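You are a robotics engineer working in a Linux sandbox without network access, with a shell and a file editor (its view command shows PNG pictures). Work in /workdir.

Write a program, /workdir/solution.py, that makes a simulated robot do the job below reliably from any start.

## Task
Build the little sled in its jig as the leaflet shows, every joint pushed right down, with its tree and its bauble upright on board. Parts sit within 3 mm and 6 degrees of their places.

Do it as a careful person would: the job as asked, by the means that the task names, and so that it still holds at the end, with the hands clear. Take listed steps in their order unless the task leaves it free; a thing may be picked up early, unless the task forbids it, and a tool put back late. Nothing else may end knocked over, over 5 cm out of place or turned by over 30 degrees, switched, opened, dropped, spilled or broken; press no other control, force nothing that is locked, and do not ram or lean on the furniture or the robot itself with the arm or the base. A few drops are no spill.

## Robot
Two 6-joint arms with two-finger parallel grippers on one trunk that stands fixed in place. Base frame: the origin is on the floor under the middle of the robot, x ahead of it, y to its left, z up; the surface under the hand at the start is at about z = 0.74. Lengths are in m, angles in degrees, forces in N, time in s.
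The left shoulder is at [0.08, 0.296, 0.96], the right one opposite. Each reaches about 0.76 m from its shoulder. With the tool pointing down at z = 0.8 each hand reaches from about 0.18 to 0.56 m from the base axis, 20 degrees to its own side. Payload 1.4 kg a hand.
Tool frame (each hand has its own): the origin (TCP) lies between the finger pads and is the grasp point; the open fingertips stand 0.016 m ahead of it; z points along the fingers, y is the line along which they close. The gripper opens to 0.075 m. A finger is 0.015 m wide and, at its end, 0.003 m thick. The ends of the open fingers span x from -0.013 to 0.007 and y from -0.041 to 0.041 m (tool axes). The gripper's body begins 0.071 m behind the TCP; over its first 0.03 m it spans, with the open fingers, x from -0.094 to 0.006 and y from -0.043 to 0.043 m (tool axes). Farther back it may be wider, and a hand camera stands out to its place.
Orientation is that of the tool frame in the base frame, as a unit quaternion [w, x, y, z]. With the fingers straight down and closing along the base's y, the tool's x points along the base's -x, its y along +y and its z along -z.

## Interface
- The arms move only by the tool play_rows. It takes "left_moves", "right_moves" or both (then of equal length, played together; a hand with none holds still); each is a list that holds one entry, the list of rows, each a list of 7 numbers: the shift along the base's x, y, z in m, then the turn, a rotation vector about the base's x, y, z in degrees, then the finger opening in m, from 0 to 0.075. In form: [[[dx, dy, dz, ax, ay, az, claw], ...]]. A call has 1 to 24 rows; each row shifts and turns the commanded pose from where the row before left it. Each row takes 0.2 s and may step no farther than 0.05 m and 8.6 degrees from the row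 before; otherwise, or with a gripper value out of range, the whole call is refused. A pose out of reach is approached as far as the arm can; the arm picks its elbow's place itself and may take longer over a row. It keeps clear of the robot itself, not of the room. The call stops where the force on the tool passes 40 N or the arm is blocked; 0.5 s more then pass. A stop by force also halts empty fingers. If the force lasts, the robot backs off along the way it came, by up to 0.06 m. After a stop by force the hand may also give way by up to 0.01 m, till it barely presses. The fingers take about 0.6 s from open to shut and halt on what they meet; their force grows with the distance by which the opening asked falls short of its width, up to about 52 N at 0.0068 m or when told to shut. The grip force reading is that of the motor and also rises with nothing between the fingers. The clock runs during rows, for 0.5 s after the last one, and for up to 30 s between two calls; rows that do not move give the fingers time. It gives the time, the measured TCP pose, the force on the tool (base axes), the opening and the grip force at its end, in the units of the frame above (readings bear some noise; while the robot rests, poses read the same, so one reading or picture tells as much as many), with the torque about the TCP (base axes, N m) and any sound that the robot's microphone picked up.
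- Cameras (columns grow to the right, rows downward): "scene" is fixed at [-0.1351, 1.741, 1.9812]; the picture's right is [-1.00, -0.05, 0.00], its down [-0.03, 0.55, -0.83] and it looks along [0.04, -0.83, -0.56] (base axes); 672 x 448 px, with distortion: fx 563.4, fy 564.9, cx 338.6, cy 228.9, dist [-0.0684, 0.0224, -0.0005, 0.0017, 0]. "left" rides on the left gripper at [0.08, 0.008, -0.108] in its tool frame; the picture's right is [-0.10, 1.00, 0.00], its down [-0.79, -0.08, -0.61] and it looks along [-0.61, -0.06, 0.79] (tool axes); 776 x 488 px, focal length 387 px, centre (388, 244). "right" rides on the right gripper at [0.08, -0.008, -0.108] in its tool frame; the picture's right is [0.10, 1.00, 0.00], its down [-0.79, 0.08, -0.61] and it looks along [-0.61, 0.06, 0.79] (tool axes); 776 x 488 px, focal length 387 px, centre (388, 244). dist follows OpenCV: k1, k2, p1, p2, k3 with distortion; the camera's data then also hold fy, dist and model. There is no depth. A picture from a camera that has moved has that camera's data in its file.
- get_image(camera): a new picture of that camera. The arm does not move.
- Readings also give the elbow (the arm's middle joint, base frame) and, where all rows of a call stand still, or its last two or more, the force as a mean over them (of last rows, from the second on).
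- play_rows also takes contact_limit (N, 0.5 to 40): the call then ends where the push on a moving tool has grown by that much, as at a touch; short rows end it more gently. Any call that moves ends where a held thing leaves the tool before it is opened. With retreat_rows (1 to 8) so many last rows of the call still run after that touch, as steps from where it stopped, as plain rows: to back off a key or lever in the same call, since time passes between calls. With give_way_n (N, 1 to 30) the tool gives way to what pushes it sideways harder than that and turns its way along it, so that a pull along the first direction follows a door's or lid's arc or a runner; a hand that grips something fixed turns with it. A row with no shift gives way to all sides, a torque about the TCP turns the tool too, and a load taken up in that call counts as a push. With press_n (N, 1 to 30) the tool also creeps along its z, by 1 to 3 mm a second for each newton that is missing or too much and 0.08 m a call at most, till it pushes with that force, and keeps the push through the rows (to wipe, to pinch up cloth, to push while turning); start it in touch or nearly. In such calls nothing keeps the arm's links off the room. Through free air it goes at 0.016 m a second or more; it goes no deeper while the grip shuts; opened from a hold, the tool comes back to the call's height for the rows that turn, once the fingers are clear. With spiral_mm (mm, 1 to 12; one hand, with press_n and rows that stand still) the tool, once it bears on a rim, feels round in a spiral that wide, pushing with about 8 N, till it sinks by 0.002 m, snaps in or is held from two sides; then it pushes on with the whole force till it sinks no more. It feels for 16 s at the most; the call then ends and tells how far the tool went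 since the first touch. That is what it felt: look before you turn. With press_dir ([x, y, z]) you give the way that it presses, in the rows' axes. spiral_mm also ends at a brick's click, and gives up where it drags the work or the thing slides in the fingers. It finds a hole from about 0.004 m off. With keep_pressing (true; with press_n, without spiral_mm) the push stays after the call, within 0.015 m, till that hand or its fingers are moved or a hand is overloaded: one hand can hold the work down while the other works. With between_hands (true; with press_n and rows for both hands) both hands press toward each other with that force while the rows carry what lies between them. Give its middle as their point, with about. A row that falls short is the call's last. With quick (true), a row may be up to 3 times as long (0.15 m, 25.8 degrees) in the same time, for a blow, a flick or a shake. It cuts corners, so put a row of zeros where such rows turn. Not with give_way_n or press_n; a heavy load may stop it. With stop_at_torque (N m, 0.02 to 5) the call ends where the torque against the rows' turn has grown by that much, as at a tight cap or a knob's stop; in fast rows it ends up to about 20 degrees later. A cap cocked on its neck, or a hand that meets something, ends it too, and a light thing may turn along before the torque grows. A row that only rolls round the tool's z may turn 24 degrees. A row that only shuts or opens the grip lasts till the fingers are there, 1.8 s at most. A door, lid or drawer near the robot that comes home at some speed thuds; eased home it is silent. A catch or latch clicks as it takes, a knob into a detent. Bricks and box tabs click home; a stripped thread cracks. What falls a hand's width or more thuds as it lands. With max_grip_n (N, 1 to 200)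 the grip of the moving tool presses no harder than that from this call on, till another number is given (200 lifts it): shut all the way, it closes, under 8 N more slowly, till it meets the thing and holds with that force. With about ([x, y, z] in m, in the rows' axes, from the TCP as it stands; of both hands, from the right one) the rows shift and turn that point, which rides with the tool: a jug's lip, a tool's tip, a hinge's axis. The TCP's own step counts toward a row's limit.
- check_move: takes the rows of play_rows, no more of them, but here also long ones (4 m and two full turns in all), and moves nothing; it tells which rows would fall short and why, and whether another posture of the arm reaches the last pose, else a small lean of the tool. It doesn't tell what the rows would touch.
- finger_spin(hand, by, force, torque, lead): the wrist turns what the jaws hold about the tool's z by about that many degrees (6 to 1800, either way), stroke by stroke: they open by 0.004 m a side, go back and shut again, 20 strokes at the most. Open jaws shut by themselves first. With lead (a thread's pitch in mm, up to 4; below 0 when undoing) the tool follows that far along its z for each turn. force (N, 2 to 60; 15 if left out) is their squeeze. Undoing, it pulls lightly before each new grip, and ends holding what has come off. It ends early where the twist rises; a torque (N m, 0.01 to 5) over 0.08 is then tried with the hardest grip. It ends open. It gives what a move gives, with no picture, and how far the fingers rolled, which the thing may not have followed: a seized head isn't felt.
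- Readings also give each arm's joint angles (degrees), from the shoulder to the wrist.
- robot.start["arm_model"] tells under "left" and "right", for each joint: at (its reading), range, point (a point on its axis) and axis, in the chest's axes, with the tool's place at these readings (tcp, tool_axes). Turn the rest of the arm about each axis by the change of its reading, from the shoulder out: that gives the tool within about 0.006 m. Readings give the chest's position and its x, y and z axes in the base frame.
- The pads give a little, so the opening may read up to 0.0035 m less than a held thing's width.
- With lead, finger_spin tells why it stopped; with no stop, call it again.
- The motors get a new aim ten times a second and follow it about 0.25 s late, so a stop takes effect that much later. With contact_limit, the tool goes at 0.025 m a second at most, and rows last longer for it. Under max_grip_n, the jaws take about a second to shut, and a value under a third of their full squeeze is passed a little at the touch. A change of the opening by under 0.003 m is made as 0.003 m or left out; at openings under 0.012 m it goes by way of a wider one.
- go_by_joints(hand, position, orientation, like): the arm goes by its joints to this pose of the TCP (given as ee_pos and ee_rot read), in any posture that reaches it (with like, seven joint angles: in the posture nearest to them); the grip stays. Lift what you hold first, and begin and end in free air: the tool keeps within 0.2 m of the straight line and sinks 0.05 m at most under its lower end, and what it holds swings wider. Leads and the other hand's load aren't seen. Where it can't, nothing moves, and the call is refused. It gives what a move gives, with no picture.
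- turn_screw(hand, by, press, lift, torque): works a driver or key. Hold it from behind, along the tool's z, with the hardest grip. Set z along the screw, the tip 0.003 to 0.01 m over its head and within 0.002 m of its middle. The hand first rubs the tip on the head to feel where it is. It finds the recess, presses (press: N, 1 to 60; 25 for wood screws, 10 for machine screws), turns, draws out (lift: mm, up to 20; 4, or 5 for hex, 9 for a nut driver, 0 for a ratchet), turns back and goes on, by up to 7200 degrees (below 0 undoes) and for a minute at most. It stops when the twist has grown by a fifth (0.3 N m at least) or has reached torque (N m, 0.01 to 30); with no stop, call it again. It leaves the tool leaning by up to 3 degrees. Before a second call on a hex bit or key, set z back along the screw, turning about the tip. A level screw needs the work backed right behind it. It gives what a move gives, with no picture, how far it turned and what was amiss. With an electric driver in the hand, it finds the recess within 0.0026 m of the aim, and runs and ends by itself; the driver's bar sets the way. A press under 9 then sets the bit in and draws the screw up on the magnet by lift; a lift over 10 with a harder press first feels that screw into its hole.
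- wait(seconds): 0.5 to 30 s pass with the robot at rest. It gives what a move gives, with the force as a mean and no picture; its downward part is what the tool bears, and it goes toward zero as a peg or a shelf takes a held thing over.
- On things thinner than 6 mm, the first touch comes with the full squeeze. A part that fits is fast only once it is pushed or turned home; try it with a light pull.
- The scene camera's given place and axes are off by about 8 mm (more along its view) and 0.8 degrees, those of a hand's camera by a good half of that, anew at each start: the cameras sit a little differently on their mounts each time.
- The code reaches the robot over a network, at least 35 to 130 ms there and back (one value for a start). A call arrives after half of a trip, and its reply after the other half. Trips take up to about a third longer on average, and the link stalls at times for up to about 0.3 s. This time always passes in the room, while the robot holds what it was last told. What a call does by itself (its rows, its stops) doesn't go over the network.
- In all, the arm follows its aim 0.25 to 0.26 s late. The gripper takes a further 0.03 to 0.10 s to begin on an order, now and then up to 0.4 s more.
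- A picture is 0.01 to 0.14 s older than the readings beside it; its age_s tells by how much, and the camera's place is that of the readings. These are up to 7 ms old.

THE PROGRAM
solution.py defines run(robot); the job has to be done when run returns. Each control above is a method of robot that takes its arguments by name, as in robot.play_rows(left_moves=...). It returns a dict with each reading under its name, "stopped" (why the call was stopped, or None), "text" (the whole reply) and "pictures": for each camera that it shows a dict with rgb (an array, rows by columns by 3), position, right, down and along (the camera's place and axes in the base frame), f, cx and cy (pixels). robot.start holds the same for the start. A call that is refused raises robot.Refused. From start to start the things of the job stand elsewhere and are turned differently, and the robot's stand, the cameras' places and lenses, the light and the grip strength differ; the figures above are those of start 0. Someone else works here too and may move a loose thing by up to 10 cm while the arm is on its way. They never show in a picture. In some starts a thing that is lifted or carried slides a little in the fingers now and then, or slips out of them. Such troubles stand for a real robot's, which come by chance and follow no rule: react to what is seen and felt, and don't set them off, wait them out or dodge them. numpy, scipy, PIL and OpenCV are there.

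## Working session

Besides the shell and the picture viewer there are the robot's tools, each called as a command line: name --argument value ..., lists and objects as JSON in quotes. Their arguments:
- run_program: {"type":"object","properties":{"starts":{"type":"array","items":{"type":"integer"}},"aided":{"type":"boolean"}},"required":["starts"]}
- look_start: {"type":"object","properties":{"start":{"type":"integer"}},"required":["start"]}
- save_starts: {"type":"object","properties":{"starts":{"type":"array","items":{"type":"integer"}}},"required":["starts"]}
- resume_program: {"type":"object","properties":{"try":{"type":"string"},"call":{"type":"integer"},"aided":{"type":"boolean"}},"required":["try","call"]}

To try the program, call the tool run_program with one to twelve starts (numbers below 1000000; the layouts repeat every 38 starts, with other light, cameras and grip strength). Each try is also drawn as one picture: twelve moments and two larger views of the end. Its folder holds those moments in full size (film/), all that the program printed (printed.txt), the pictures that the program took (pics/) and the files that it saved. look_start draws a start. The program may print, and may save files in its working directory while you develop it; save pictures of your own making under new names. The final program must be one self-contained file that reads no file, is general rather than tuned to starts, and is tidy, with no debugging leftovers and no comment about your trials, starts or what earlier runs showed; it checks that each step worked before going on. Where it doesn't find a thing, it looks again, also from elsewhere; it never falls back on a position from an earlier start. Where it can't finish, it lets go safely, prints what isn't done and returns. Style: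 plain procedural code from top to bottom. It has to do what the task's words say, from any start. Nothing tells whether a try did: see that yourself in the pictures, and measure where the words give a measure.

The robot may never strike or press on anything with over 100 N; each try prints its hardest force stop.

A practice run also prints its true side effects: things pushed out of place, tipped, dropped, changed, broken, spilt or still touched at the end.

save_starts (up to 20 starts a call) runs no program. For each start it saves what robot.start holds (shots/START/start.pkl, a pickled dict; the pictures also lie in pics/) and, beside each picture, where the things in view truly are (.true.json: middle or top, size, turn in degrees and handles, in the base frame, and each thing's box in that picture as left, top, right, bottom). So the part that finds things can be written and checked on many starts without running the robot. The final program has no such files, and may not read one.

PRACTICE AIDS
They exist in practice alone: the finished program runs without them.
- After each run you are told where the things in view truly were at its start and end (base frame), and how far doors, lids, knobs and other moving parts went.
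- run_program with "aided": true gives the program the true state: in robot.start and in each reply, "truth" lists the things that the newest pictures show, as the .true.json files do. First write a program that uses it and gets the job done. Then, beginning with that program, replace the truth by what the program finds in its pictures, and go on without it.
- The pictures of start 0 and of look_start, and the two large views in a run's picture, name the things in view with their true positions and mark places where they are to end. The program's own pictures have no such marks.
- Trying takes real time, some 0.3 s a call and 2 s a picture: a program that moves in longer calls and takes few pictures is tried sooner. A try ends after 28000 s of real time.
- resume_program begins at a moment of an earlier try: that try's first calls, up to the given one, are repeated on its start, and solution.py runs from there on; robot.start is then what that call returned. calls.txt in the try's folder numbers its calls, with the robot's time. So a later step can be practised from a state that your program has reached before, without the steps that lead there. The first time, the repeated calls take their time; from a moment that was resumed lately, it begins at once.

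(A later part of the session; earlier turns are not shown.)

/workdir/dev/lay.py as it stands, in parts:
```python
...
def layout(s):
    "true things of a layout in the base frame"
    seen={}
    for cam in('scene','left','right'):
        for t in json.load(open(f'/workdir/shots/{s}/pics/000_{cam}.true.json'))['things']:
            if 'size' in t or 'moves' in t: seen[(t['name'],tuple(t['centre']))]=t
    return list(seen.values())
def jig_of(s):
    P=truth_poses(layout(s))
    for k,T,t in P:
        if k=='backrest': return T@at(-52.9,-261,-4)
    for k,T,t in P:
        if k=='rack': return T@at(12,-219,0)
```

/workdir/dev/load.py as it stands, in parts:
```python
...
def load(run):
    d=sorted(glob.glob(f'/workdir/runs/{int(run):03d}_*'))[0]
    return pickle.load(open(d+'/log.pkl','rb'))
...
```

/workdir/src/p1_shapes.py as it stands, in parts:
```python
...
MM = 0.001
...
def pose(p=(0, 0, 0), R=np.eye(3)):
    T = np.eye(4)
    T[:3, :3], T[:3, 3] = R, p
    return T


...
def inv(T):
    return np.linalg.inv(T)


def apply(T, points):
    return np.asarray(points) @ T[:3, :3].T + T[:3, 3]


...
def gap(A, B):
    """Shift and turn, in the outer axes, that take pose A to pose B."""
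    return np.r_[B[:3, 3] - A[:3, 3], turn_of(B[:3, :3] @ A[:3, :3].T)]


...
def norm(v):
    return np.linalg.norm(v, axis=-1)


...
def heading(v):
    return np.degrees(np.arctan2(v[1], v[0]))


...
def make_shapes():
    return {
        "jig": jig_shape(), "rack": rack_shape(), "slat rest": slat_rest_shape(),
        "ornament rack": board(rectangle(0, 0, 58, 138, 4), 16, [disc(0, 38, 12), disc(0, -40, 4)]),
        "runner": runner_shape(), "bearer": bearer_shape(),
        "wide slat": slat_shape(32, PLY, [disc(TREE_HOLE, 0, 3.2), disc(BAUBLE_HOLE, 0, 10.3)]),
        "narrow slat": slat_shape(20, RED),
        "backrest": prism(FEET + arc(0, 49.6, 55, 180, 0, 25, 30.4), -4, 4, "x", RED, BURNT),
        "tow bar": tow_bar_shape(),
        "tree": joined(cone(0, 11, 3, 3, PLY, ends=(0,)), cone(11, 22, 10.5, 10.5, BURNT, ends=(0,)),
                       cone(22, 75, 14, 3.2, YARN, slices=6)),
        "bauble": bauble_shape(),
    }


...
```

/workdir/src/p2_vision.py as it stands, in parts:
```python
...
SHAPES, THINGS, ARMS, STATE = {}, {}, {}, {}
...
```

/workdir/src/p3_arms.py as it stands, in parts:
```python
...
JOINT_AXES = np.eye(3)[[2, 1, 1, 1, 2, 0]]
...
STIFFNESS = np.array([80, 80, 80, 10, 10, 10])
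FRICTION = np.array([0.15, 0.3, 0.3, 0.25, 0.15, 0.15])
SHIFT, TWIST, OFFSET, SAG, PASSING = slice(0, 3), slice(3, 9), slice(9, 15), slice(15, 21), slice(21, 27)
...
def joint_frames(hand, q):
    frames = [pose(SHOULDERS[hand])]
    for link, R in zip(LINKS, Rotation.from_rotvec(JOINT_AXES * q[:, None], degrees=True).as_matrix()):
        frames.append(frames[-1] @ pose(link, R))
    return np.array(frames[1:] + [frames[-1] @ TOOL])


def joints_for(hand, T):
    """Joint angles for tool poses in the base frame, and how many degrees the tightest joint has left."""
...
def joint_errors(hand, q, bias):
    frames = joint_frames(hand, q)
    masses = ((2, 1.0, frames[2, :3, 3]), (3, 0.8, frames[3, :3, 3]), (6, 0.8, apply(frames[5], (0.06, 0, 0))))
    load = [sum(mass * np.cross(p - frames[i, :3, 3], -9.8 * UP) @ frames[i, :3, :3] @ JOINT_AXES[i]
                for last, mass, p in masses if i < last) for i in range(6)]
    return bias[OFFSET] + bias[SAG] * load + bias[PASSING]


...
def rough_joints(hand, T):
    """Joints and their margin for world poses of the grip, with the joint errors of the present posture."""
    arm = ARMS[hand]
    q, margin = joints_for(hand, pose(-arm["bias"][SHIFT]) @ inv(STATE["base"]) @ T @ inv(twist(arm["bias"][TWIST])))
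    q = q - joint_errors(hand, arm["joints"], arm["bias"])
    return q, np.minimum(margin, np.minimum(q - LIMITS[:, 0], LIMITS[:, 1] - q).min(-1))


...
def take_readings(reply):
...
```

```bash
cd /workdir; cat src/p3_arms.py; cat dev/aid.py; cat dev/load.py dev/lay.py dev/m.py build.py
```

```text
# ---------------------------------------------------------------- the arms
# Joints: turn, shoulder, elbow, wrist pitch, wrist side, roll. An arm's readings miss the true grip
# by a "bias" that a Kalman filter learns from the pictures: a shift of the shoulder, a twist of the
# tool, joint offsets, sag under gravity and a passing error in each joint.

SHOULDERS = {"left": np.array([0.06, 0.3, 0.96]), "right": np.array([0.06, -0.3, 0.96])}
LINKS = np.array([(0, 0, 0), (0.02, 0, 0), (0, 0, 0.264), (0.245, 0, 0.06), (0.074, 0, 0), (0, 0, 0)])
JOINT_AXES = np.eye(3)[[2, 1, 1, 1, 2, 0]]
JOINT_SIGNS = {"left": (-1, 1, 1, 1, 1, -1), "right": (1, 1, 1, 1, -1, 1)}
TOOL = pose((0.1663, 0, -0.044), turn(y=90))
LIMITS = np.array([(-140, 140), (-88, 118), (-62, 85), (-88, 88), (-88, 88), (-118, 118)])
STIFFNESS = np.array([80, 80, 80, 10, 10, 10])
FRICTION = np.array([0.15, 0.3, 0.3, 0.25, 0.15, 0.15])
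SHIFT, TWIST, OFFSET, SAG, PASSING = slice(0, 3), slice(3, 9), slice(9, 15), slice(15, 21), slice(21, 27)
BIAS_SD = np.r_[[0.008] * 3, [0.005] * 3, [2.0] * 3, 1.5, [1.0] * 5, [0.3] * 6, [0.15] * 3, [0.3] * 3]


def joint_frames(hand, q):
    frames = [pose(SHOULDERS[hand])]
    for link, R in zip(LINKS, Rotation.from_rotvec(JOINT_AXES * q[:, None], degrees=True).as_matrix()):
        frames.append(frames[-1] @ pose(link, R))
    return np.array(frames[1:] + [frames[-1] @ TOOL])


def joints_for(hand, T):
    """Joint angles for tool poses in the base frame, and how many degrees the tightest joint has left."""
    W = T @ inv(TOOL)
    x, y, z = np.moveaxis(W[..., :3, 3] - SHOULDERS[hand], -1, 0)
    yaw = np.arctan2(y, x)
    c, s = np.cos(yaw)[..., None], np.sin(yaw)[..., None]
    ahead, aside = c * W[..., 0, :3] + s * W[..., 1, :3], c * W[..., 1, :3] - s * W[..., 0, :3]
    pitch = np.arctan2(-W[..., 2, 0], ahead[..., 0])
    out, up = np.hypot(x, y) - LINKS[1, 0] - LINKS[4, 0] * np.cos(pitch), z + LINKS[4, 0] * np.sin(pitch)
    upper, fore = norm(LINKS[2:4])
    bend = np.arccos(((out ** 2 + up ** 2 - upper ** 2 - fore ** 2) / (2 * upper * fore)).clip(-1, 1))
    shoulder = np.arctan2(out, up) - np.arctan2(fore * np.sin(bend), upper + fore * np.cos(bend))
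    elbow = bend - np.arctan2(LINKS[3, 0], LINKS[3, 2])
    q = np.degrees(np.stack([yaw, shoulder, elbow, pitch - shoulder - elbow, np.arcsin(aside[..., 0].clip(-1, 1)),
                             np.arctan2(-aside[..., 2], aside[..., 1])], -1))
    return q, np.minimum(q - LIMITS[:, 0], LIMITS[:, 1] - q).min(-1)


def joint_errors(hand, q, bias):
    frames = joint_frames(hand, q)
    masses = ((2, 1.0, frames[2, :3, 3]), (3, 0.8, frames[3, :3, 3]), (6, 0.8, apply(frames[5], (0.06, 0, 0))))
    load = [sum(mass * np.cross(p - frames[i, :3, 3], -9.8 * UP) @ frames[i, :3, :3] @ JOINT_AXES[i]
                for last, mass, p in masses if i < last) for i in range(6)]
    return bias[OFFSET] + bias[SAG] * load + bias[PASSING]


def true_pose(hand, q, bias):
    T = joint_frames(hand, q + joint_errors(hand, q, bias))[-1]
    return STATE["base"] @ shifted(T, bias[SHIFT]) @ twist(bias[TWIST])


def rough_joints(hand, T):
    """Joints and their margin for world poses of the grip, with the joint errors of the present posture."""
    arm = ARMS[hand]
    q, margin = joints_for(hand, pose(-arm["bias"][SHIFT]) @ inv(STATE["base"]) @ T @ inv(twist(arm["bias"][TWIST])))
    q = q - joint_errors(hand, arm["joints"], arm["bias"])
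    return q, np.minimum(margin, np.minimum(q - LIMITS[:, 0], LIMITS[:, 1] - q).min(-1))


def reading_for(hand, T):
    """What the arm reads when its grip is at the world pose T."""
    arm, q = ARMS[hand], rough_joints(hand, T)[0]
    q += joint_errors(hand, arm["joints"], arm["bias"]) - joint_errors(hand, q, arm["bias"])
    return joint_frames(hand, q)[-1]


def bias_rows(hand, q):
    bias = ARMS[hand]["bias"]
    back = inv(true_pose(hand, q, bias))
    return np.array([twist_of(back @ true_pose(hand, q, bias + step)) / step.max() for step in np.diag(BIAS_SD) / 20]).T


def learn(view):
    """Takes the fitted pose of a view's hand into its arm's bias."""
    hand, arm = view["hand"], ARMS[view["hand"]]
    J = bias_rows(hand, view["joints"])
    prior = J @ arm["covariance"] @ J.T
    gain = arm["covariance"] @ J.T @ inv(prior)
    for _ in range(2):
        arm["bias"] = arm["bias"] + gain @ twist_of(inv(true_pose(hand, view["joints"], arm["bias"])) @ view["T"])
    arm["covariance"] = arm["covariance"] - gain @ (prior - view["covariance"]) @ gain.T
    arm["T"] = true_pose(hand, arm["joints"], arm["bias"])


def take_readings(reply):
    for hand, arm in ARMS.items():
        q = (np.delete(reply[hand + "_joint angles"], 2) - (0, 0, 90, 0, 90, 0)) * JOINT_SIGNS[hand]
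        read = pose(reply[hand + "_ee_pos"], joint_frames(hand, q)[-1, :3, :3])
        q = joints_for(hand, read)[0]
        kept = np.ones(len(BIAS_SD))
        kept[PASSING] = np.exp(-(norm(q - arm.get("joints", q)) + 0.3) / 20)
        arm["bias"] = arm["bias"] * kept
        arm["covariance"] = arm["covariance"] * np.outer(kept, kept) + np.diag((1 - kept ** 2) * BIAS_SD ** 2)
        arm.update(read=read, joints=q, T=true_pose(hand, q, arm["bias"]), width=reply[hand + "_width"],
                   squeeze=reply[hand + "_finger_force"],
                   force=STATE["base"][:3, :3] @ reply[hand + "_contact_force"])


def set_up(robot):
    SHAPES.update(make_shapes())
    STATE.update(robot=robot, base=pose(-TABLE * UP))
    for hand in HANDS:
        ARMS[hand] = {"bias": np.zeros(len(BIAS_SD)), "covariance": np.diag(BIAS_SD ** 2), "claw": OPEN, "holds": None}
    take_readings(robot.start)
    for hand, arm in ARMS.items():
        picture = robot.start["pictures"][hand]
        axes = Rotation.from_matrix(np.array([picture[key] for key in ("right", "down", "along")]).T).as_matrix()
        arm.update(aim=arm["read"], camera=inv(arm["read"]) @ pose(picture["position"], axes))


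def look(hand):
    arm = ARMS[hand]
    view = make_view(hand, STATE["robot"].get_image(camera=hand)["pictures"][hand])
    J = bias_rows(hand, arm["joints"])
    view["prior"] = view["covariance"] = J @ arm["covariance"] @ J.T
    return view


# ---------------------------------------------------------------- moving

TABLE, OPEN = 0.74, 0.075


def play(hand, aims, claw=None, rest=0, stride=0.045, swing=8.0, **options):
    """Takes the commanded pose (base frame) through the aims. Returns why it was stopped, if it was."""
    arm, rows = ARMS[hand], []
    arm["claw"] = arm["claw"] if claw is None else claw
    for aim in aims:
        step = gap(arm["aim"], aim)
        count = int(max(norm(step[:3]) / stride, norm(step[3:]) / swing)) + 1
        rows += [[*step / count, arm["claw"]]] * count
        arm["aim"] = aim
    rows = np.array(rows + [[0] * 6 + [arm["claw"]]] * rest).tolist()
    for first in range(0, len(rows), 24):
        reply = STATE["robot"].play_rows(**{hand + "_moves": [rows[first:first + 24]]}, **options)
        take_readings(reply)
        STATE["reply"] = reply
        if reply["stopped"]:
            arm["aim"] = arm["read"]
            return reply["stopped"]
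    return None


def glide(hand, T, **options):
    return play(hand, [reading_for(hand, T)], **options)


def swing_to(hand, T):
    start, end = joints_for(hand, ARMS[hand]["aim"])[0], joints_for(hand, reading_for(hand, T))[0]
    count = int(abs(end - start).max() / 6) + 1
    return play(hand, [joint_frames(hand, q)[-1] for q in np.linspace(start, end, count + 1)[1:]])


def settle(hand, T, within=0.5 * MM, tries=4, axes=slice(0, 3)):
    """Glides to T and works off what the joints' friction leaves."""
    arm, goal = ARMS[hand], reading_for(hand, T)
    q = joints_for(hand, goal)[0]
    for _ in range(tries):
        way = np.clip((q - arm["joints"]) / 0.15, -1, 1)
        stopped = play(hand, [joint_frames(hand, q + way * FRICTION)[-1]], rest=1)
        if stopped or norm(gap(arm["T"], T)[axes]) < within:
            return stopped
    return None


def loaded_aim(hand, T, force, point):
    """The command under which the arm, held at T, bears on a point with a force (both in the world frame)."""
    bias, q = ARMS[hand]["bias"], joints_for(hand, reading_for(hand, T))[0]
    frames = STATE["base"] @ pose(bias[SHIFT]) @ joint_frames(hand, q + joint_errors(hand, q, bias))[:6]
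    torque = (np.cross(point - frames[:, :3, 3], force) * np.einsum("ijk,ik->ij", frames[:, :3, :3], JOINT_AXES)).sum(1)
    return joint_frames(hand, q + np.degrees(torque / STIFFNESS))[-1]

# ================= development aids (not in the final program)
import pickle, time
LOG = []
np.set_printoptions(suppress=True, linewidth=170)
def mm(v): v=np.array(v,float); return np.r_[v[:3]*1000, v[3:]].round(2)
class Rec:
    def __init__(s, r): s.r = r; s.start = r.start; s.Refused = r.Refused; s.n = 0; s.truth = {}; LOG.append(dict(call='start', r={k: v for k, v in r.start.items() if k != 'pictures'}))
    def __getattr__(s, name):
        f = getattr(s.r, name)
        def g(**kw):
            r = f(**kw); s.n += 1
            LOG.append(dict(call=name, kw=kw, n=s.n, r={k: v for k, v in r.items() if k != 'pictures'}))
            if 'truth' in r: s.last_truth = r['truth']
            return r
        return g
def dump(): pickle.dump(LOG, open('log.pkl', 'wb'))
KIND = {'sled runner': ('runner', (-12.9, 0, 33.6)), 'cross bearer': ('bearer', (0, 0, 16)), 'backrest': ('backrest', (0, 0, 40)), 'narrow slat': ('narrow slat', (0, 0, 3)),
        'wide slat': ('wide slat', (0, 0, 3)), 'tow bar': ('tow bar', (0, 0, 0)), 'small bauble': ('bauble', (0, 0, 9.5)), 'mini yarn tree': ('tree', (0, 0, 37.5)), 'slotted rack': ('rack', (0, 0, 5.5))}
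def truth_poses(truth):
    out = []
    for t in (truth['things'] if isinstance(truth, dict) else truth):
        if t['name'] in KIND:
            kind, c = KIND[t['name']]
            out.append((kind, pose(t['centre'], turn(z=t['yaw'] + 90)) @ at(*-np.array(c, float)), t))
    return out
def aided_world(robot):
    P = truth_poses(robot.start['truth'])
    back = [T for k, T, t in P if k == 'backrest'][0]
    J = back @ at(-52.9, -261, -4)
    STATE['base'] = inv(J)
    take_readings(robot.start)
    add_thing('jig', 'jig', np.eye(4), spread(0, 0))
    count = {}
    for k, T, t in P:
        count[k] = count.get(k, 0) + 1
        name = k + (' %d' % count[k] if k in ('runner', 'bearer', 'narrow slat') else '')
        add_thing(name, k, STATE['base'] @ T, spread(3, 1, 0.5, 0.5))
def overlay(view, name=None, names=None, crop=None, zoom=1):
    im = np.ascontiguousarray(np.clip(view['rgb'][..., ::-1] * 1.25, 0, 255).astype('u1'))
    im = cv2.resize(im, None, fx=zoom, fy=zoom, interpolation=cv2.INTER_CUBIC)
    C = inv(camera_of(view))
    scene = {n: (t['shape'], C @ place_of(n)) for n, t in THINGS.items()}
    for n in (names or scene):
        P, _, _ = visible_edges(view, *scene[n], [scene[m] for m in scene if m != n])
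        for u, v in (pixels(view, P) + .5) * zoom: im[int(v), int(u)] = (0, 255, 0) if not THINGS[n]['hand'] else (255, 255, 0)
    P, _, _ = visible_edges(view, finger_shape(view['width']), inv(ARMS[view['hand']]['camera']), masked=False)
    for u, v in (pixels(view, P) + .5) * zoom: im[int(v), int(u)] = (0, 255, 255)
    if crop: im = im[crop[1] * zoom:crop[3] * zoom, crop[0] * zoom:crop[2] * zoom]
    im = im[::-1, ::-1]
    if name: cv2.imwrite(name, im)
    return im
DOWN = np.diag([-1.0, 1, -1])
def tool(x, y, z, yaw=0, pitch=0, roll=0): return pose(np.array([x, y, z]) * MM, turn(z=yaw) @ turn(y=-pitch) @ turn(x=roll) @ DOWN)
def snap():
    LOG.append(dict(call='snap', arms={h: dict(a) for h, a in ARMS.items()}, base=STATE['base'], things={n: {k: v for k, v in t.items() if k != 'shape'} for n, t in THINGS.items()}))
_look = look
def look(hand):
    snap(); v = _look(hand); LOG.append(dict(call='view', view={k: x for k, x in v.items() if k not in ('smooth', 'free')})); return v
def view_pose(h, target, az, el, dist, off=19):
    d = turn(z=az) @ turn(y=el) @ np.array([1., 0, 0])
    R = turn(z=az) @ turn(y=-(90 - el + off - 37.6)) @ DOWN
    return pose(np.array(target) * MM - d * dist * MM - R @ ARMS[h]['camera'][:3, 3], R)
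def see(hands, names, stages=NEAR, tag='', save=None, quiet=False):
    views = [look(h) for h in hands]; before = {n: place_of(n) for n in names}; pred = [v['T'] for v in views]
    r = fit(views, names, stages)
    for v in views: learn(v)
    if not quiet: print(tag, 'hand', [mm(gap(p, v['T']))[:3].round(1).tolist() for p, v in zip(pred, views)], {n: '%.2f/%d' % r[n] for n in names})
    if save:
        for v in views: overlay(v, '%s_%s.png' % (save, v['hand']))
    return views
def take(h, name):
    t = THINGS[name]; t['in_hand'] = inv(ARMS[h]['T']) @ t['T']; t['hand'] = h; t['sd'] = spread(1.5, 1.5); ARMS[h]['holds'] = name
def drop(h):
    t = THINGS[ARMS[h]['holds']]; t['T'] = place_of(ARMS[h]['holds']); t['hand'] = None; t['sd'] = spread(1.5, 1); ARMS[h]['holds'] = None
def hop(h, T, z=150):
    a = ARMS[h]['T']
    if a[2, 3] < z * MM: glide(h, shifted(a, UP * (z * MM - a[2, 3])))
    swing_to(h, shifted(T, UP * max(0, z * MM - T[2, 3]))); glide(h, T)
def resume(robot, run, index=-1):
    import glob
    L = pickle.load(open(sorted(glob.glob('/workdir/runs/%03d_*' % run))[0] + '/log.pkl', 'rb'))
    s = [e for e in L if e['call'] == 'snap'][index]
    SHAPES.update(make_shapes()); STATE.update(robot=robot, base=s['base']); STATE.update(s.get('state', {}))
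    ARMS.update({h: dict(a) for h, a in s['arms'].items()})
    for n, t in s['things'].items(): THINGS[n] = {**t, 'shape': SHAPES[t['kind']]}
    take_readings(robot.wait(seconds=0.5))
def run(robot):
    robot = Rec(robot)
    try: go(robot)
    finally: snap(); dump()
def pick(h, name, G, claw, others, up=45, tag=''):
    arm = ARMS[h]
    hop(h, shifted(place_of(name) @ G, UP * up * MM)); play(h, [], claw=claw, rest=2)
    see([h], [*others, name], WIDE[1:], 'above', save=tag + 'a')
    settle(h, place_of(name) @ G); see([h], [*others, name], tag='at', save=tag + 'b')
    e = gap(place_of(name) @ G, arm['T']); print('grasp err', mm(e))
    if norm(e[:3]) > .001: settle(h, place_of(name) @ G)
    play(h, [], claw=0, rest=5); take(h, name); print('w', arm['width'], arm['squeeze'])
    glide(h, shifted(arm['T'], UP * .04))
def put(h, name, goal, travel, fixed, forces=(2, 4, 8, 14, 20), tag='', claw=0.03, wig=(1, 1), point=(0, 0, 0)):
    arm = ARMS[h]
    grip = lambda dz: shifted(goal, UP * dz * MM) @ inv(THINGS[name]['in_hand'])
    err = lambda: mm(gap(goal, place_of(name)))
    hop(h, grip(travel + 12)); g0 = THINGS[name]['in_hand']
    see(HANDS, [*fixed, name], tag='over', save=tag + 'c'); print('in hand moved', mm(gap(g0, THINGS[name]['in_hand'])), 'sd', mm(THINGS[name]['left_sd']))
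    THINGS[name]['sd'] = spread(.7, .7)
    settle(h, grip(travel + 2.5)); see(HANDS, [*fixed, name], tag='near'); print('seen', err())
    glide(h, grip(-1), stride=0.003); print('down', err(), arm['force'].round(1))
    for F in forces:
        T = grip(gap(goal, place_of(name))[2] / MM); p = apply(goal, point); w = min(F, 4) * .5
        play(h, [loaded_aim(h, T, np.array([a * w * wig[0], b * w * wig[1], -F]), p) for a, b in [(0, 0)] + [(1, 0), (0, 1), (-1, 0), (0, -1)] * 2 + [(0, 0)]], rest=2)
        print(F, err(), arm['force'].round(1))
    see(HANDS, [*fixed, name], tag='push', save=tag + 'd'); print('seen', err())
    glide(h, arm['T'], rest=1); play(h, [], claw=claw, rest=4); drop(h)
    glide(h, shifted(arm['T'], UP * .05)); see(HANDS, [*fixed, name], tag='end', save=tag + 'e'); print('END', name, err())
    THINGS[name]['sd'] = spread(.2, .1)
import glob,pickle,sys,time
for f in sorted(glob.glob('/workdir/src/p*.py')): exec(compile(open(f).read(),f,'exec'))
exec(compile(open('/workdir/dev/aid.py').read(),'aid','exec'))
SHAPES.update(make_shapes())
def load(run):
    d=sorted(glob.glob(f'/workdir/runs/{int(run):03d}_*'))[0]
    return pickle.load(open(d+'/log.pkl','rb'))
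def restore(L,i):
    "state at the i-th picture"
    k=[j for j,e in enumerate(L) if e['call']=='view'][i]; s=L[k-2]
    ARMS.clear(); ARMS.update({h:dict(a) for h,a in s['arms'].items()}); STATE['base']=s['base']; THINGS.clear()
    for n,t in s['things'].items(): THINGS[n]={**t,'shape':SHAPES[t['kind']]}
    v=dict(L[k]['view']); v['smooth']=cv2.GaussianBlur(np.sqrt(v['rgb'].astype(np.float32)/255),(0,0),0.7); mask_fingers(v); return v
import json
def layout(s):
    "true things of a layout in the base frame"
    seen={}
    for cam in('scene','left','right'):
        for t in json.load(open(f'/workdir/shots/{s}/pics/000_{cam}.true.json'))['things']:
            if 'size' in t or 'moves' in t: seen[(t['name'],tuple(t['centre']))]=t
    return list(seen.values())
def jig_of(s):
    P=truth_poses(layout(s))
    for k,T,t in P:
        if k=='backrest': return T@at(-52.9,-261,-4)
    for k,T,t in P:
        if k=='rack': return T@at(12,-219,0)
import cv2,numpy as np,sys,glob
d=sorted(glob.glob(f'/workdir/runs/{int(sys.argv[1]):03d}_*'))[0]+'/'
ims=[cv2.imread(d+n+('' if n.endswith('g') and '.' in n else '.png')) for n in sys.argv[2:]]
if len(ims)%2 and len(ims)>1: ims.append(ims[0]*0)
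im=ims[0] if len(ims)==1 else np.vstack([np.hstack(ims[i:i+2]) for i in range(0,len(ims),2)])
cv2.imwrite('/workdir/pics/a.png',im)
import sys,glob
parts=sorted(glob.glob('/workdir/src/p*.py'))
s=''.join(open(p).read() if i==0 else '\n'+open(p).read() for i,p in enumerate(parts))
for extra in sys.argv[1:]: s+='\n'+open(extra).read()
open('/workdir/solution.py','w').write(s)
compile(s,'solution.py','exec'); print(len(s.splitlines()),'lines')
```

View /workdir/start0/pics/000_scene.png

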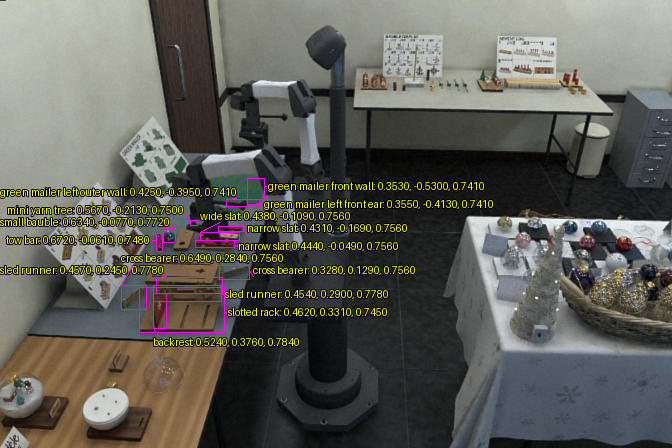

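```bash
cd /workdir; cat exp/e6.py exp/e7.py; python3 -c "
import pickle
P=pickle.load(open('runs/014_start0/probe.pkl','rb'))
print(len(P))
import re
for y,z,yaw,pitch,t in P:
    m=re.findall(r'[Rr]ow \d+',t)
    print(y,z,yaw,pitch,m[:1], 'body' if 'body' in t else 'other' if 'other arm' in t else t[:60])
print(P[0][-1])
"
```

```text
DONE = {}
def survey(tag, extra=(), save=None, show=True):
    for k in DONE: THINGS[k]['sd'] = spread(2, 2)
    views = [look(h) for h in HANDS]
    for _ in range(2): r = fit(views, ['jig', *DONE, *extra], WIDE[1:] if _ == 0 else NEAR)
    for v in views: learn(v)
    if save:
        for v in views: overlay(v, '%s_%s.png' % (save, v['hand']))
    if show: print(tag, *['%s%s %s %.2f' % (k[0], k[-1], mm(gap(DONE[k], place_of(k))).round(1).tolist(), r[k][0]) for k in DONE if k in show or show is True] if show is not True else ['%s%s %s %.2f' % (k[0], k[-1], mm(gap(DONE[k], place_of(k))).round(1).tolist(), r[k][0]) for k in DONE])
def push(h, goal, point, forces, pics=(), name=None, wig=0, bias=(0, 0)):
    arm = ARMS[h]; side = np.array(bias, float)
    for F in forces:
        off = gap(goal, arm['T']); T = shifted(goal, UP * off[2]); p = point + UP * off[2]
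        ring = [(1, 0), (0, 1), (-1, 0), (0, -1), (0, 0)] if F <= wig else [(0, 0)]
        s = play(h, [loaded_aim(h, T, np.r_[side + np.array(w) * (1 + .3 * F), -F], p) for w in ring], rest=1, stride=.02)
        off = gap(goal, arm['T']); side = np.clip(side - off[:2] / MM * .15, -1 - .15 * F, 1 + .15 * F)
        print('   F', F, mm(off).round(1).tolist(), arm['force'].round(1).tolist(), s or '', [l for l in STATE['reply']['text'].split('\n') if 'ound' in l or 'click' in l] or '')
        if F in pics: survey('      ', [name] if name else [], show=False); print('      seen', mm(gap(PUT[name], place_of(name))).round(1).tolist())
    for share in (.5, 0): play(h, [loaded_aim(h, shifted(goal, UP * gap(goal, arm['T'])[2]), np.r_[side, -F] * share, point)], stride=.03)
PUT = {}
def place(h, name, goal, travel, forces, pics=(), claw=.03, point=(0, 0, 0), wig=3, bias=(0, 0)):
    arm = ARMS[h]; PUT[name] = goal
    grip = lambda dz: shifted(goal, UP * dz * MM) @ inv(THINGS[name]['in_hand'])
    hop(h, grip(travel + 12)); g0 = THINGS[name]['in_hand']
    survey('over', [name], save=name + 'c', show=False); print(name, 'w', arm['width'], 'in hand moved', mm(gap(g0, THINGS[name]['in_hand'])))
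    THINGS[name]['sd'] = spread(.7, .7)
    settle(h, grip(travel + 2)); survey('near', [name], show=False); print('  seen', mm(gap(goal, place_of(name))))
    glide(h, grip(travel - 2), stride=0.002); print('  down', mm(gap(goal, place_of(name))), arm['force'].round(1))
    THINGS[name]['sd'] = spread(1.5, 2)
    push(h, grip(0), apply(goal, point), forces, pics, name, wig, bias)
    play(h, [], claw=claw, rest=4); drop(h); DONE[name] = goal
    glide(h, shifted(arm['T'], UP * .05)); survey('END', save=name + 'e')
def press(h, name, point, pitch, F, claw=0.0):
    p = apply(place_of(name), np.array(point) * MM); R = tool(0, 0, 0, 0, pitch)[:3, :3]
    G = pose(p - R @ np.array([.005, 0, .016]), R)
    hop(h, shifted(G, UP * .012), 100); play(h, [], claw=claw, rest=3); survey('', show=False)
    p = apply(place_of(name), np.array(point) * MM); G = pose(p - R @ np.array([.005, 0, .016]), R)
    settle(h, shifted(G, UP * .002)); glide(h, shifted(G, -UP * .002))
    print(' press', name, point); push(h, G, p, [f for f in (5, 10, 15, 20, 25, 30) if f <= F]); glide(h, shifted(G, UP * .03))
def go(robot):
    set_up(robot); aided_world(robot)
    h = 'left'; arm = ARMS[h]
    hop('right', view_pose('right', (0, 0, 30), 60, 40, 380), 200)
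    swing_to(h, tool(20, 60, 170, 0, 10))
    for hand in HANDS:
        v = look(hand); fit_camera_mount(hand, [v]); fit([v], ['jig'], WIDE[:1] + WIDE); learn(v)
    runners = sorted(['runner 1', 'runner 2'], key=lambda n: THINGS[n]['T'][1, 3])
    for name, side in zip(runners, (-1, 1)):
        pick(h, name, tool(52.5, 0, 40, 0, 15), .03, ['jig', 'rack'])
        place(h, name, at(0, side * 40, 8), 8, (1.5, 2, 3, 5, 8), point=(.03, 0, 0), bias=(1, 0))
    for name, x in (('bearer 2', 52.5), ('bearer 1', -52.5)):
        T = THINGS[name]['T']
        if T[0, 0] < 0: THINGS[name]['T'] = T @ at(yaw=180)
        G = pose((0, 0, .019), turn(x=-15) @ turn(z=-90) @ DOWN) if x > 0 else tool(0, 0, 23.5, 0, 5) @ at(0, 0, -16)
        pick(h, name, G, 0.03, ['rack'])
        dx = np.mean([THINGS[n]['T'][0, 3] for n in runners]) / MM
        place(h, name, at(x + dx, 0, 38), 20, (1.5, 2, 3, 4, 6, 8, 10, 12, 14, 17, 20, 24, 28), (4, 10, 20, 28), point=(0, 0, .02))
    for name in ('bearer 1', 'bearer 2'):
        for y in (-32, 32): press(h, name, (0, y, 22), 15, 25)
        survey('PRESSED', save=name + 'p')
    for name, y, w in (('wide slat', 0, 32), ('narrow slat 1', 42, 20), ('narrow slat 2', -42, 20)):
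        pick(h, name, tool(0, 0, -1.5, 0, 10) @ at(0, 0, -16), w * MM + .018, [])
        dx, dy = np.mean([apply(THINGS[n]['T'], (0, 0, .03))[:2] for n in ('bearer 1', 'bearer 2')], 0) / MM
        place(h, name, at(dx, y + dy, 60), 10, (1.5, 2, 3, 4, 6, 8, 10, 12, 14, 17, 20, 24), (4, 12, 24), claw=w * MM + .01)
def go(robot):
    set_up(robot)
    for h, s in (('left', 1), ('right', -1)):
        play(h, [], claw=0.012, rest=1); swing_to(h, tool(300, s * 380, 250, 0, -10))
    for h, s in (('left', 1), ('right', -1)):
        for x, y, z, yaw, pitch in ((300, 380, 250, 0, -10), (400, 380, 250, 0, 5), (470, 350, 240, 0, 22), (450, 100, 240, -10, 22), (380, 110, 250, 0, 5), (300, 120, 250, 0, -10)):
            swing_to(h, tool(x, s * y, z, s * yaw, pitch)); look(h)
            if 'out of reach' in STATE['reply']['text']: print(h, x, y, STATE['reply']['text'].split('\n')[0][:200])
        swing_to(h, tool(300, s * 380, 250, 0, -10))
    if abs(robot.start['left_ee_pos'][0] - 0.3197) < 1e-3:
        h = 'left'; arm = ARMS[h]; out = []
        for y in (0, 100, 200, 300, 450):
            for z, yaw, pitch in ((20, 0, 0), (20, 90, 0), (20, -90, 0), (20, 0, 25), (20, -70, 25), (60, 0, 0), (100, 0, 0), (140, 0, 0), (20, 0, -25)):
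                if y == 450 and yaw < 0 or y < 200 and yaw > 0: continue
                poses = [reading_for(h, tool(x, y, z, yaw, pitch)) for x in range(370, 140, -10)]
                prev = arm['aim']; rows = []
                for P in poses: rows.append([*map(float, gap(prev, P)), 0.03]); prev = P
                try: t = robot.check_move(left_moves=[rows])['text']
                except robot.Refused as e: t = str(e)
                out.append((y, z, yaw, pitch, t))
        pickle.dump(out, open('probe.pkl', 'wb'))
41
0 20 0 0 ['row 22'] body
0 20 -90 0 ['row 18'] body
0 20 0 25 ['row 8'] body
0 20 -70 25 ['row 17'] body
0 60 0 0 ['row 22'] body
0 100 0 0 ['row 22'] body
0 140 0 0 [] every row is in reach
0 20 0 -25 ['row 1'] left hand would fall short: row 1, 23 (row 1: joint 4 at its
100 20 0 0 ['row 22'] body
100 20 -90 0 ['row 18'] body
100 20 0 25 ['row 8'] body
100 20 -70 25 ['row 17'] body
100 60 0 0 ['row 22'] body
100 100 0 0 ['row 22'] body
100 140 0 0 [] every row is in reach
100 20 0 -25 ['row 23'] body
200 20 0 0 ['row 20'] body
200 20 90 0 ['row 18'] body
200 20 -90 0 ['row 18'] body
200 20 0 25 ['row 8'] body
200 20 -70 25 ['row 17'] body
200 60 0 0 ['row 22'] body
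200 100 0 0 ['row 22'] body
200 140 0 0 [] every row is in reach
200 20 0 -25 ['row 23'] body
300 20 0 0 ['row 18'] body
300 20 90 0 ['row 18'] body
300 20 -90 0 ['row 18'] body
300 20 0 25 ['row 8'] body
300 20 -70 25 ['row 17'] body
300 60 0 0 ['row 17'] body
300 100 0 0 ['row 16'] body
300 140 0 0 ['row 17'] body
300 20 0 -25 ['row 23'] body
450 20 0 0 ['row 22'] body
450 20 90 0 [] every row is in reach
450 20 0 25 ['row 18'] body
450 60 0 0 ['row 22'] body
450 100 0 0 ['row 22'] body
450 140 0 0 [] every row is in reach
450 20 0 -25 ['row 23'] body
left hand would fall short: row 22, 23 (row 22: the arm would meet the robot's body; short by 0.011 m and 0.0 degrees; no clear posture reaches the last pose from here)
```

```bash
cd /workdir; cat > dev/t7.py <<'E'
exec(open('/workdir/dev/load.py').read()); exec(open('/workdir/dev/lay.py').read())
seen=set()
for d in sorted(glob.glob('runs/*/log.pkl')):
    try: L=pickle.load(open(d,'rb'))
    except Exception: continue
    for e in L:
        if e['call']=='play_rows':
            t=e['r']['text'].split('\n')[0]
            import re
            k=re.sub(r'[-\d.]+','#',t)[:110]
            if k not in seen: seen.add(k); print(d[5:8],repr(t[:330]),'|',e['r']['stopped'])
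print(list(e['r'].keys()) if 'r' in e else '')
for s in range(38):
    J=inv(jig_of(s)); out=[]
    for t in layout(s):
        if t['name'] in('mini yarn tree','small bauble') or 'ornament' in t['name']:
            out.append('%s%s'%(t['name'].split()[-1][:2],(np.array(t['centre'])*1000-(0,0,740)).round().astype(int).tolist()))
    print(s,*sorted(out),end=' | ' if s%2==0 else '\n')
E
python3 dev/t7.py
```

```text
Traceback (most recent call last):
  File "/workdir/dev/t7.py", line 7, in <module>
    if e['call']=='play_rows':
       ~^^^^^^^^
KeyError: 'call'
```

```bash
cd /workdir; sed -i "s/if e\['call'\]=='play_rows'/if e.get('call')=='play_rows'/" dev/t7.py; python3 dev/t7.py
```

```text
008 'time_s: 2.0' | None

0 ba[634, -77, 32] tr[567, -213, 10] | 1 ba[587, -64, 32] ra[477, -136, 8] tr[476, -264, 10]
2 ba[550, -118, 32] tr[480, -195, 37] | 3 ba[635, -161, 32] tr[583, -274, 37]
4 ba[660, -141, 32] tr[601, -261, 10] | 5 ba[617, -108, 32] tr[418, -264, 37]
6 ba[495, -79, 44] ra[497, -117, 8] tr[581, -115, 37] | 7 ba[641, -84, 32] tr[739, -140, 37]
8 ba[577, 79, 32] tr[440, -232, 37] | 9 ba[574, -261, 18] ra[514, -124, 8] tr[433, -272, 37]
10 ba[624, -9, 32] tr[614, -102, 37] | 11 ba[511, 65, 32] ra[438, 5, 8] tr[512, -115, 37]
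12 ba[648, -66, 32] tr[656, -212, 37] | 13 ba[602, -9, 18] tr[492, -185, 37]
14 ba[623, 2, 46] tr[517, -267, 37] | 15 ba[612, -97, 32] tr[411, -273, 37]
16 ba[589, -96, 32] tr[525, -174, 37] | 17 ba[588, -91, 32] tr[487, -274, 37]
18 ba[616, -220, 32] ra[522, -120, 8] tr[394, -271, 37] | 19 ba[473, 84, 32] tr[573, -41, 10]
20 ba[623, -37, 32] tr[647, -137, 37] | 21 ba[594, 32, 32] tr[563, -143, 37]
22 ba[601, -127, 32] tr[673, -65, 37] | 23 ba[466, 30, 44] ra[464, -8, 8] tr[347, -174, 37]
24 ba[611, -20, 32] tr[655, -197, 37] | 25 ba[602, 7, 21] tr[543, -101, 10]
26 ba[596, 94, 17] tr[552, -118, 37] | 27 ba[564, -104, 32] ra[472, -120, 8] tr[524, -166, 37]
28 ba[519, -75, 32] tr[610, -103, 37] | 29 ba[544, -43, 32] ra[472, -20, 8] tr[541, -113, 37]
30 ba[632, -162, 18] tr[513, -230, 37] | 31 ba[446, -457, 32] ra[355, -454, 8] tr[397, -520, 37]
32 ba[574, -21, 32] ra[503, -61, 8] tr[628, -207, 37] | 33 ba[573, 7, 32] ra[472, -20, 8] tr[592, -94, 37]
34 ba[619, -34, 17] tr[524, -112, 43] | 35 ba[586, -131, 32] tr[512, -226, 37]
36 ba[479, 12, 32] tr[557, -102, 37] | 37 ba[471, 46, 30] ra[453, -56, 8] tr[519, -149, 37]
```

```bash
cd /workdir; cat > dev/t7.py <<'E'
exec(open('/workdir/dev/load.py').read())
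import re
seen=set()
for d in sorted(glob.glob('runs/*/log.pkl')):
    try: L=pickle.load(open(d,'rb'))
    except Exception: continue
    for e in L:
        if e.get('call')=='play_rows':
            for t in e['r']['text'].split('\n'):
                if re.match(r'(time_s|left_|right_|chest)',t): continue
                k=re.sub(r'[-\d.]+','#',t)[:150]
                if k not in seen: seen.add(k); print(d[5:8],repr(t[:300]),'|',e['r']['stopped'])
            last=e
print(list(last['r'].keys()))
E
python3 dev/t7.py
```

```text
008 "left joints allow a turn about the tool's z of: [140.0, -100.0]" | None
010 "right joints allow a turn about the tool's z of: [130.0, -110.0]" | None
012 'stops so far: 1, the hardest at 45 N' | stopped in row 4 (left hand): the force on the tool passed its limit at 45 N (the readings are from after the stop); the commanded pose is now the measured one
012 'stopped in row 4 (left hand): the force on the tool passed its limit at 45 N (the readings are from after the stop); the commanded pose is now the measured one' | stopped in row 4 (left hand): the force on the tool passed its limit at 45 N (the readings are from after the stop); the commanded pose is now the measured one
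013 'left hand out of reach, approached as far as the arm can: row 4 (row 4: the arm would meet the other arm; short by 0.017 m and 0.0 degrees)' | None
013 'left hand out of reach, approached as far as the arm can: row 5 (row 5: joint 4 at its end (1 is at the shoulder); short by 0.009 m and 0.0 degrees)' | None
013 "left hand out of reach, approached as far as the arm can: row 3 (row 3: the arm can't take that pose from this posture; short by 0.017 m and 2.0 degrees)" | None
013 'stopped in row 3 (left hand): the arm was blocked (arm near the other arm); the commanded pose is now the measured one' | stopped in row 3 (left hand): the arm was blocked (arm near the other arm); the commanded pose is now the measured one
014 'right hand out of reach, approached as far as the arm can: row 2 (row 2: joint 4 at its end (1 is at the shoulder); short by 0.007 m and 2.0 degrees)' | None
['stopped', 'text', 'time_s', 'left_ee_pos', 'left_ee_rot', 'left_contact_force', 'left_torque', 'left_width', 'left_finger_force', 'left_joint angles', 'left_elbow', 'right_ee_pos', 'right_ee_rot', 'right_contact_force', 'right_torque', 'right_width', 'right_finger_force', 'right_joint angles', 'right_elbow', "right joints allow a turn about the tool's z of", 'chest position', 'chest axes', 'truth']
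```

```bash
cd /workdir; python3 - <<'E'
s=open('src/p3_arms.py').read()
i=s.index('# ---------------------------------------------------------------- moving')
s=s[:i]+'''# ---------------------------------------------------------------- moving

TABLE, OPEN = 0.74, 0.075


def play(hand, aims, claw=None, rest=0, stride=0.045, swing=8.0, **options):
    """Takes the commanded pose (base frame) through the aims. Returns why it fell short, if it did."""
    arm, rows = ARMS[hand], []
    arm["claw"] = arm["claw"] if claw is None else float(np.clip(claw, 0, OPEN))
    for aim in aims:
        step = gap(arm["aim"], aim)
        count = int(max(norm(step[:3]) / stride, norm(step[3:]) / swing)) + 1
        rows += [[*step / count, arm["claw"]]] * count
        arm["aim"] = aim
    rows = np.array(rows + [[0] * 6 + [arm["claw"]]] * rest).tolist()
    for first in range(0, len(rows), 24):
        reply = STATE["robot"].play_rows(**{hand + "_moves": [rows[first:first + 24]]}, **options)
        take_readings(reply)
        if reply["stopped"] or "out of reach" in reply["text"]:
            arm["aim"], arm["adrift"] = arm["read"], not reply["stopped"]
            return reply["stopped"] or "out of reach"
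    return None


def glide(hand, T, **options):
    return play(hand, [reading_for(hand, T)], **options)


def swing_through(hand, postures):
    """Moves the joints evenly from posture to posture, pausing at each."""
    start, aims = joints_for(hand, ARMS[hand]["aim"])[0], []
    for end in postures:
        steps = np.linspace(start, end, int(abs(end - start).max() / 5) + 2)
        aims += [joint_frames(hand, q)[-1] for q in (*steps[1:], end)]
        start = end
    return play(hand, aims)


def settle(hand, T, within=0.4 * MM, tries=5):
    """Glides to T and works off what the joints' friction leaves."""
    arm, goal = ARMS[hand], posture_for(hand, T)
    for _ in range(tries):
        miss, lead = goal - arm["joints"], joints_for(hand, arm["aim"])[0] - arm["joints"]
        way = np.sign(miss) * (abs(miss) > DEAD_BAND)
        lead = np.where(way, miss + way * np.clip(way * lead, FRICTION, 3 * FRICTION), lead)
        stopped = play(hand, [joint_frames(hand, arm["joints"] + lead)[-1]], rest=1, stride=0.015)
        if stopped or norm(gap(arm["T"], T)[:3]) < within:
            return stopped
    return None


def loaded_aim(hand, T, force, point):
    """The command under which the arm, held at T, bears on a point with a force (both in the world frame)."""
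    bias, q = ARMS[hand]["bias"], posture_for(hand, T)
    frames = STATE["base"] @ pose(bias[SHIFT]) @ joint_frames(hand, q + joint_errors(hand, q, bias))[:6]
    torque = (np.cross(point - frames[:, :3, 3], force) * np.einsum("ijk,ik->ij", frames[:, :3, :3], JOINT_AXES)).sum(1)
    return joint_frames(hand, q + np.degrees(torque / STIFFNESS))[-1]
'''
s=s.replace('FRICTION = np.array([0.15, 0.3, 0.3, 0.25, 0.15, 0.15])','FRICTION = np.array([0.27, 0.27, 0.27, 0.27, 0.2, 0.2])\nDEAD_BAND = np.array([0.03, 0.03, 0.03, 0.06, 0.06, 0.15])')
s=s.replace('''def reading_for(hand, T):
    """What the arm reads when its grip is at the world pose T."""
    arm, q = ARMS[hand], rough_joints(hand, T)[0]
    q += joint_errors(hand, arm["joints"], arm["bias"]) - joint_errors(hand, q, arm["bias"])
    return joint_frames(hand, q)[-1]
''','''def posture_for(hand, T):
    """What the joints read when the grip is at the world pose T."""
    arm, q = ARMS[hand], rough_joints(hand, T)[0]
    return q + joint_errors(hand, arm["joints"], arm["bias"]) - joint_errors(hand, q, arm["bias"])


def reading_for(hand, T):
    return joint_frames(hand, posture_for(hand, T))[-1]
''')
s=s.replace('"claw": OPEN, "holds": None}','"claw": OPEN,\n                      "holds": None, "adrift": False}')
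open('src/p3_arms.py','w').write(s)
E
python3 - <<'E'
exec(open('/workdir/dev/load.py').read()); exec(open('/workdir/dev/lay.py').read())
for s in (0,1,5,7,12,31):
    J=jig_of(s)
    for t in layout(s):
        if 'leaflet' in t['name'] or 'instruction' in t['name']:
            print(s,t['name'],(apply(inv(J),t['centre'])*1000).round(),t['size'],round(t['yaw']-heading(J[:3,0]),1))
print({t['name'] for t in layout(0)}|{t['name'] for t in layout(1)})
L=pickle.load(open('runs/014_start0/log.pkl','rb'))
V=[e['view'] for e in L if e['call']=='view']
ims=[np.clip(v['rgb'][::-1,::-1,::-1]*1.2,0,255).astype('u1') for v in V]
ims=[cv2.resize(i,None,fx=.62,fy=.62,interpolation=cv2.INTER_AREA) for i in ims]
cv2.imwrite('pics/a.png',np.vstack([np.hstack([ims[k] for k in r]) for r in ((2,3,8),(1,4,9),(0,5,10))]))
E
```

```text
{'backrest', 'small bauble', 'ornament rack', 'green mailer left wall top', 'wide slat', 'green mailer front wall', 'green mailer left outer wall', 'narrow slat', 'mini yarn tree', 'green mailer left inner wall', 'tow bar', 'sled runner', 'green mailer left front ear', 'slat rest', 'slotted rack', 'cross bearer'}
```

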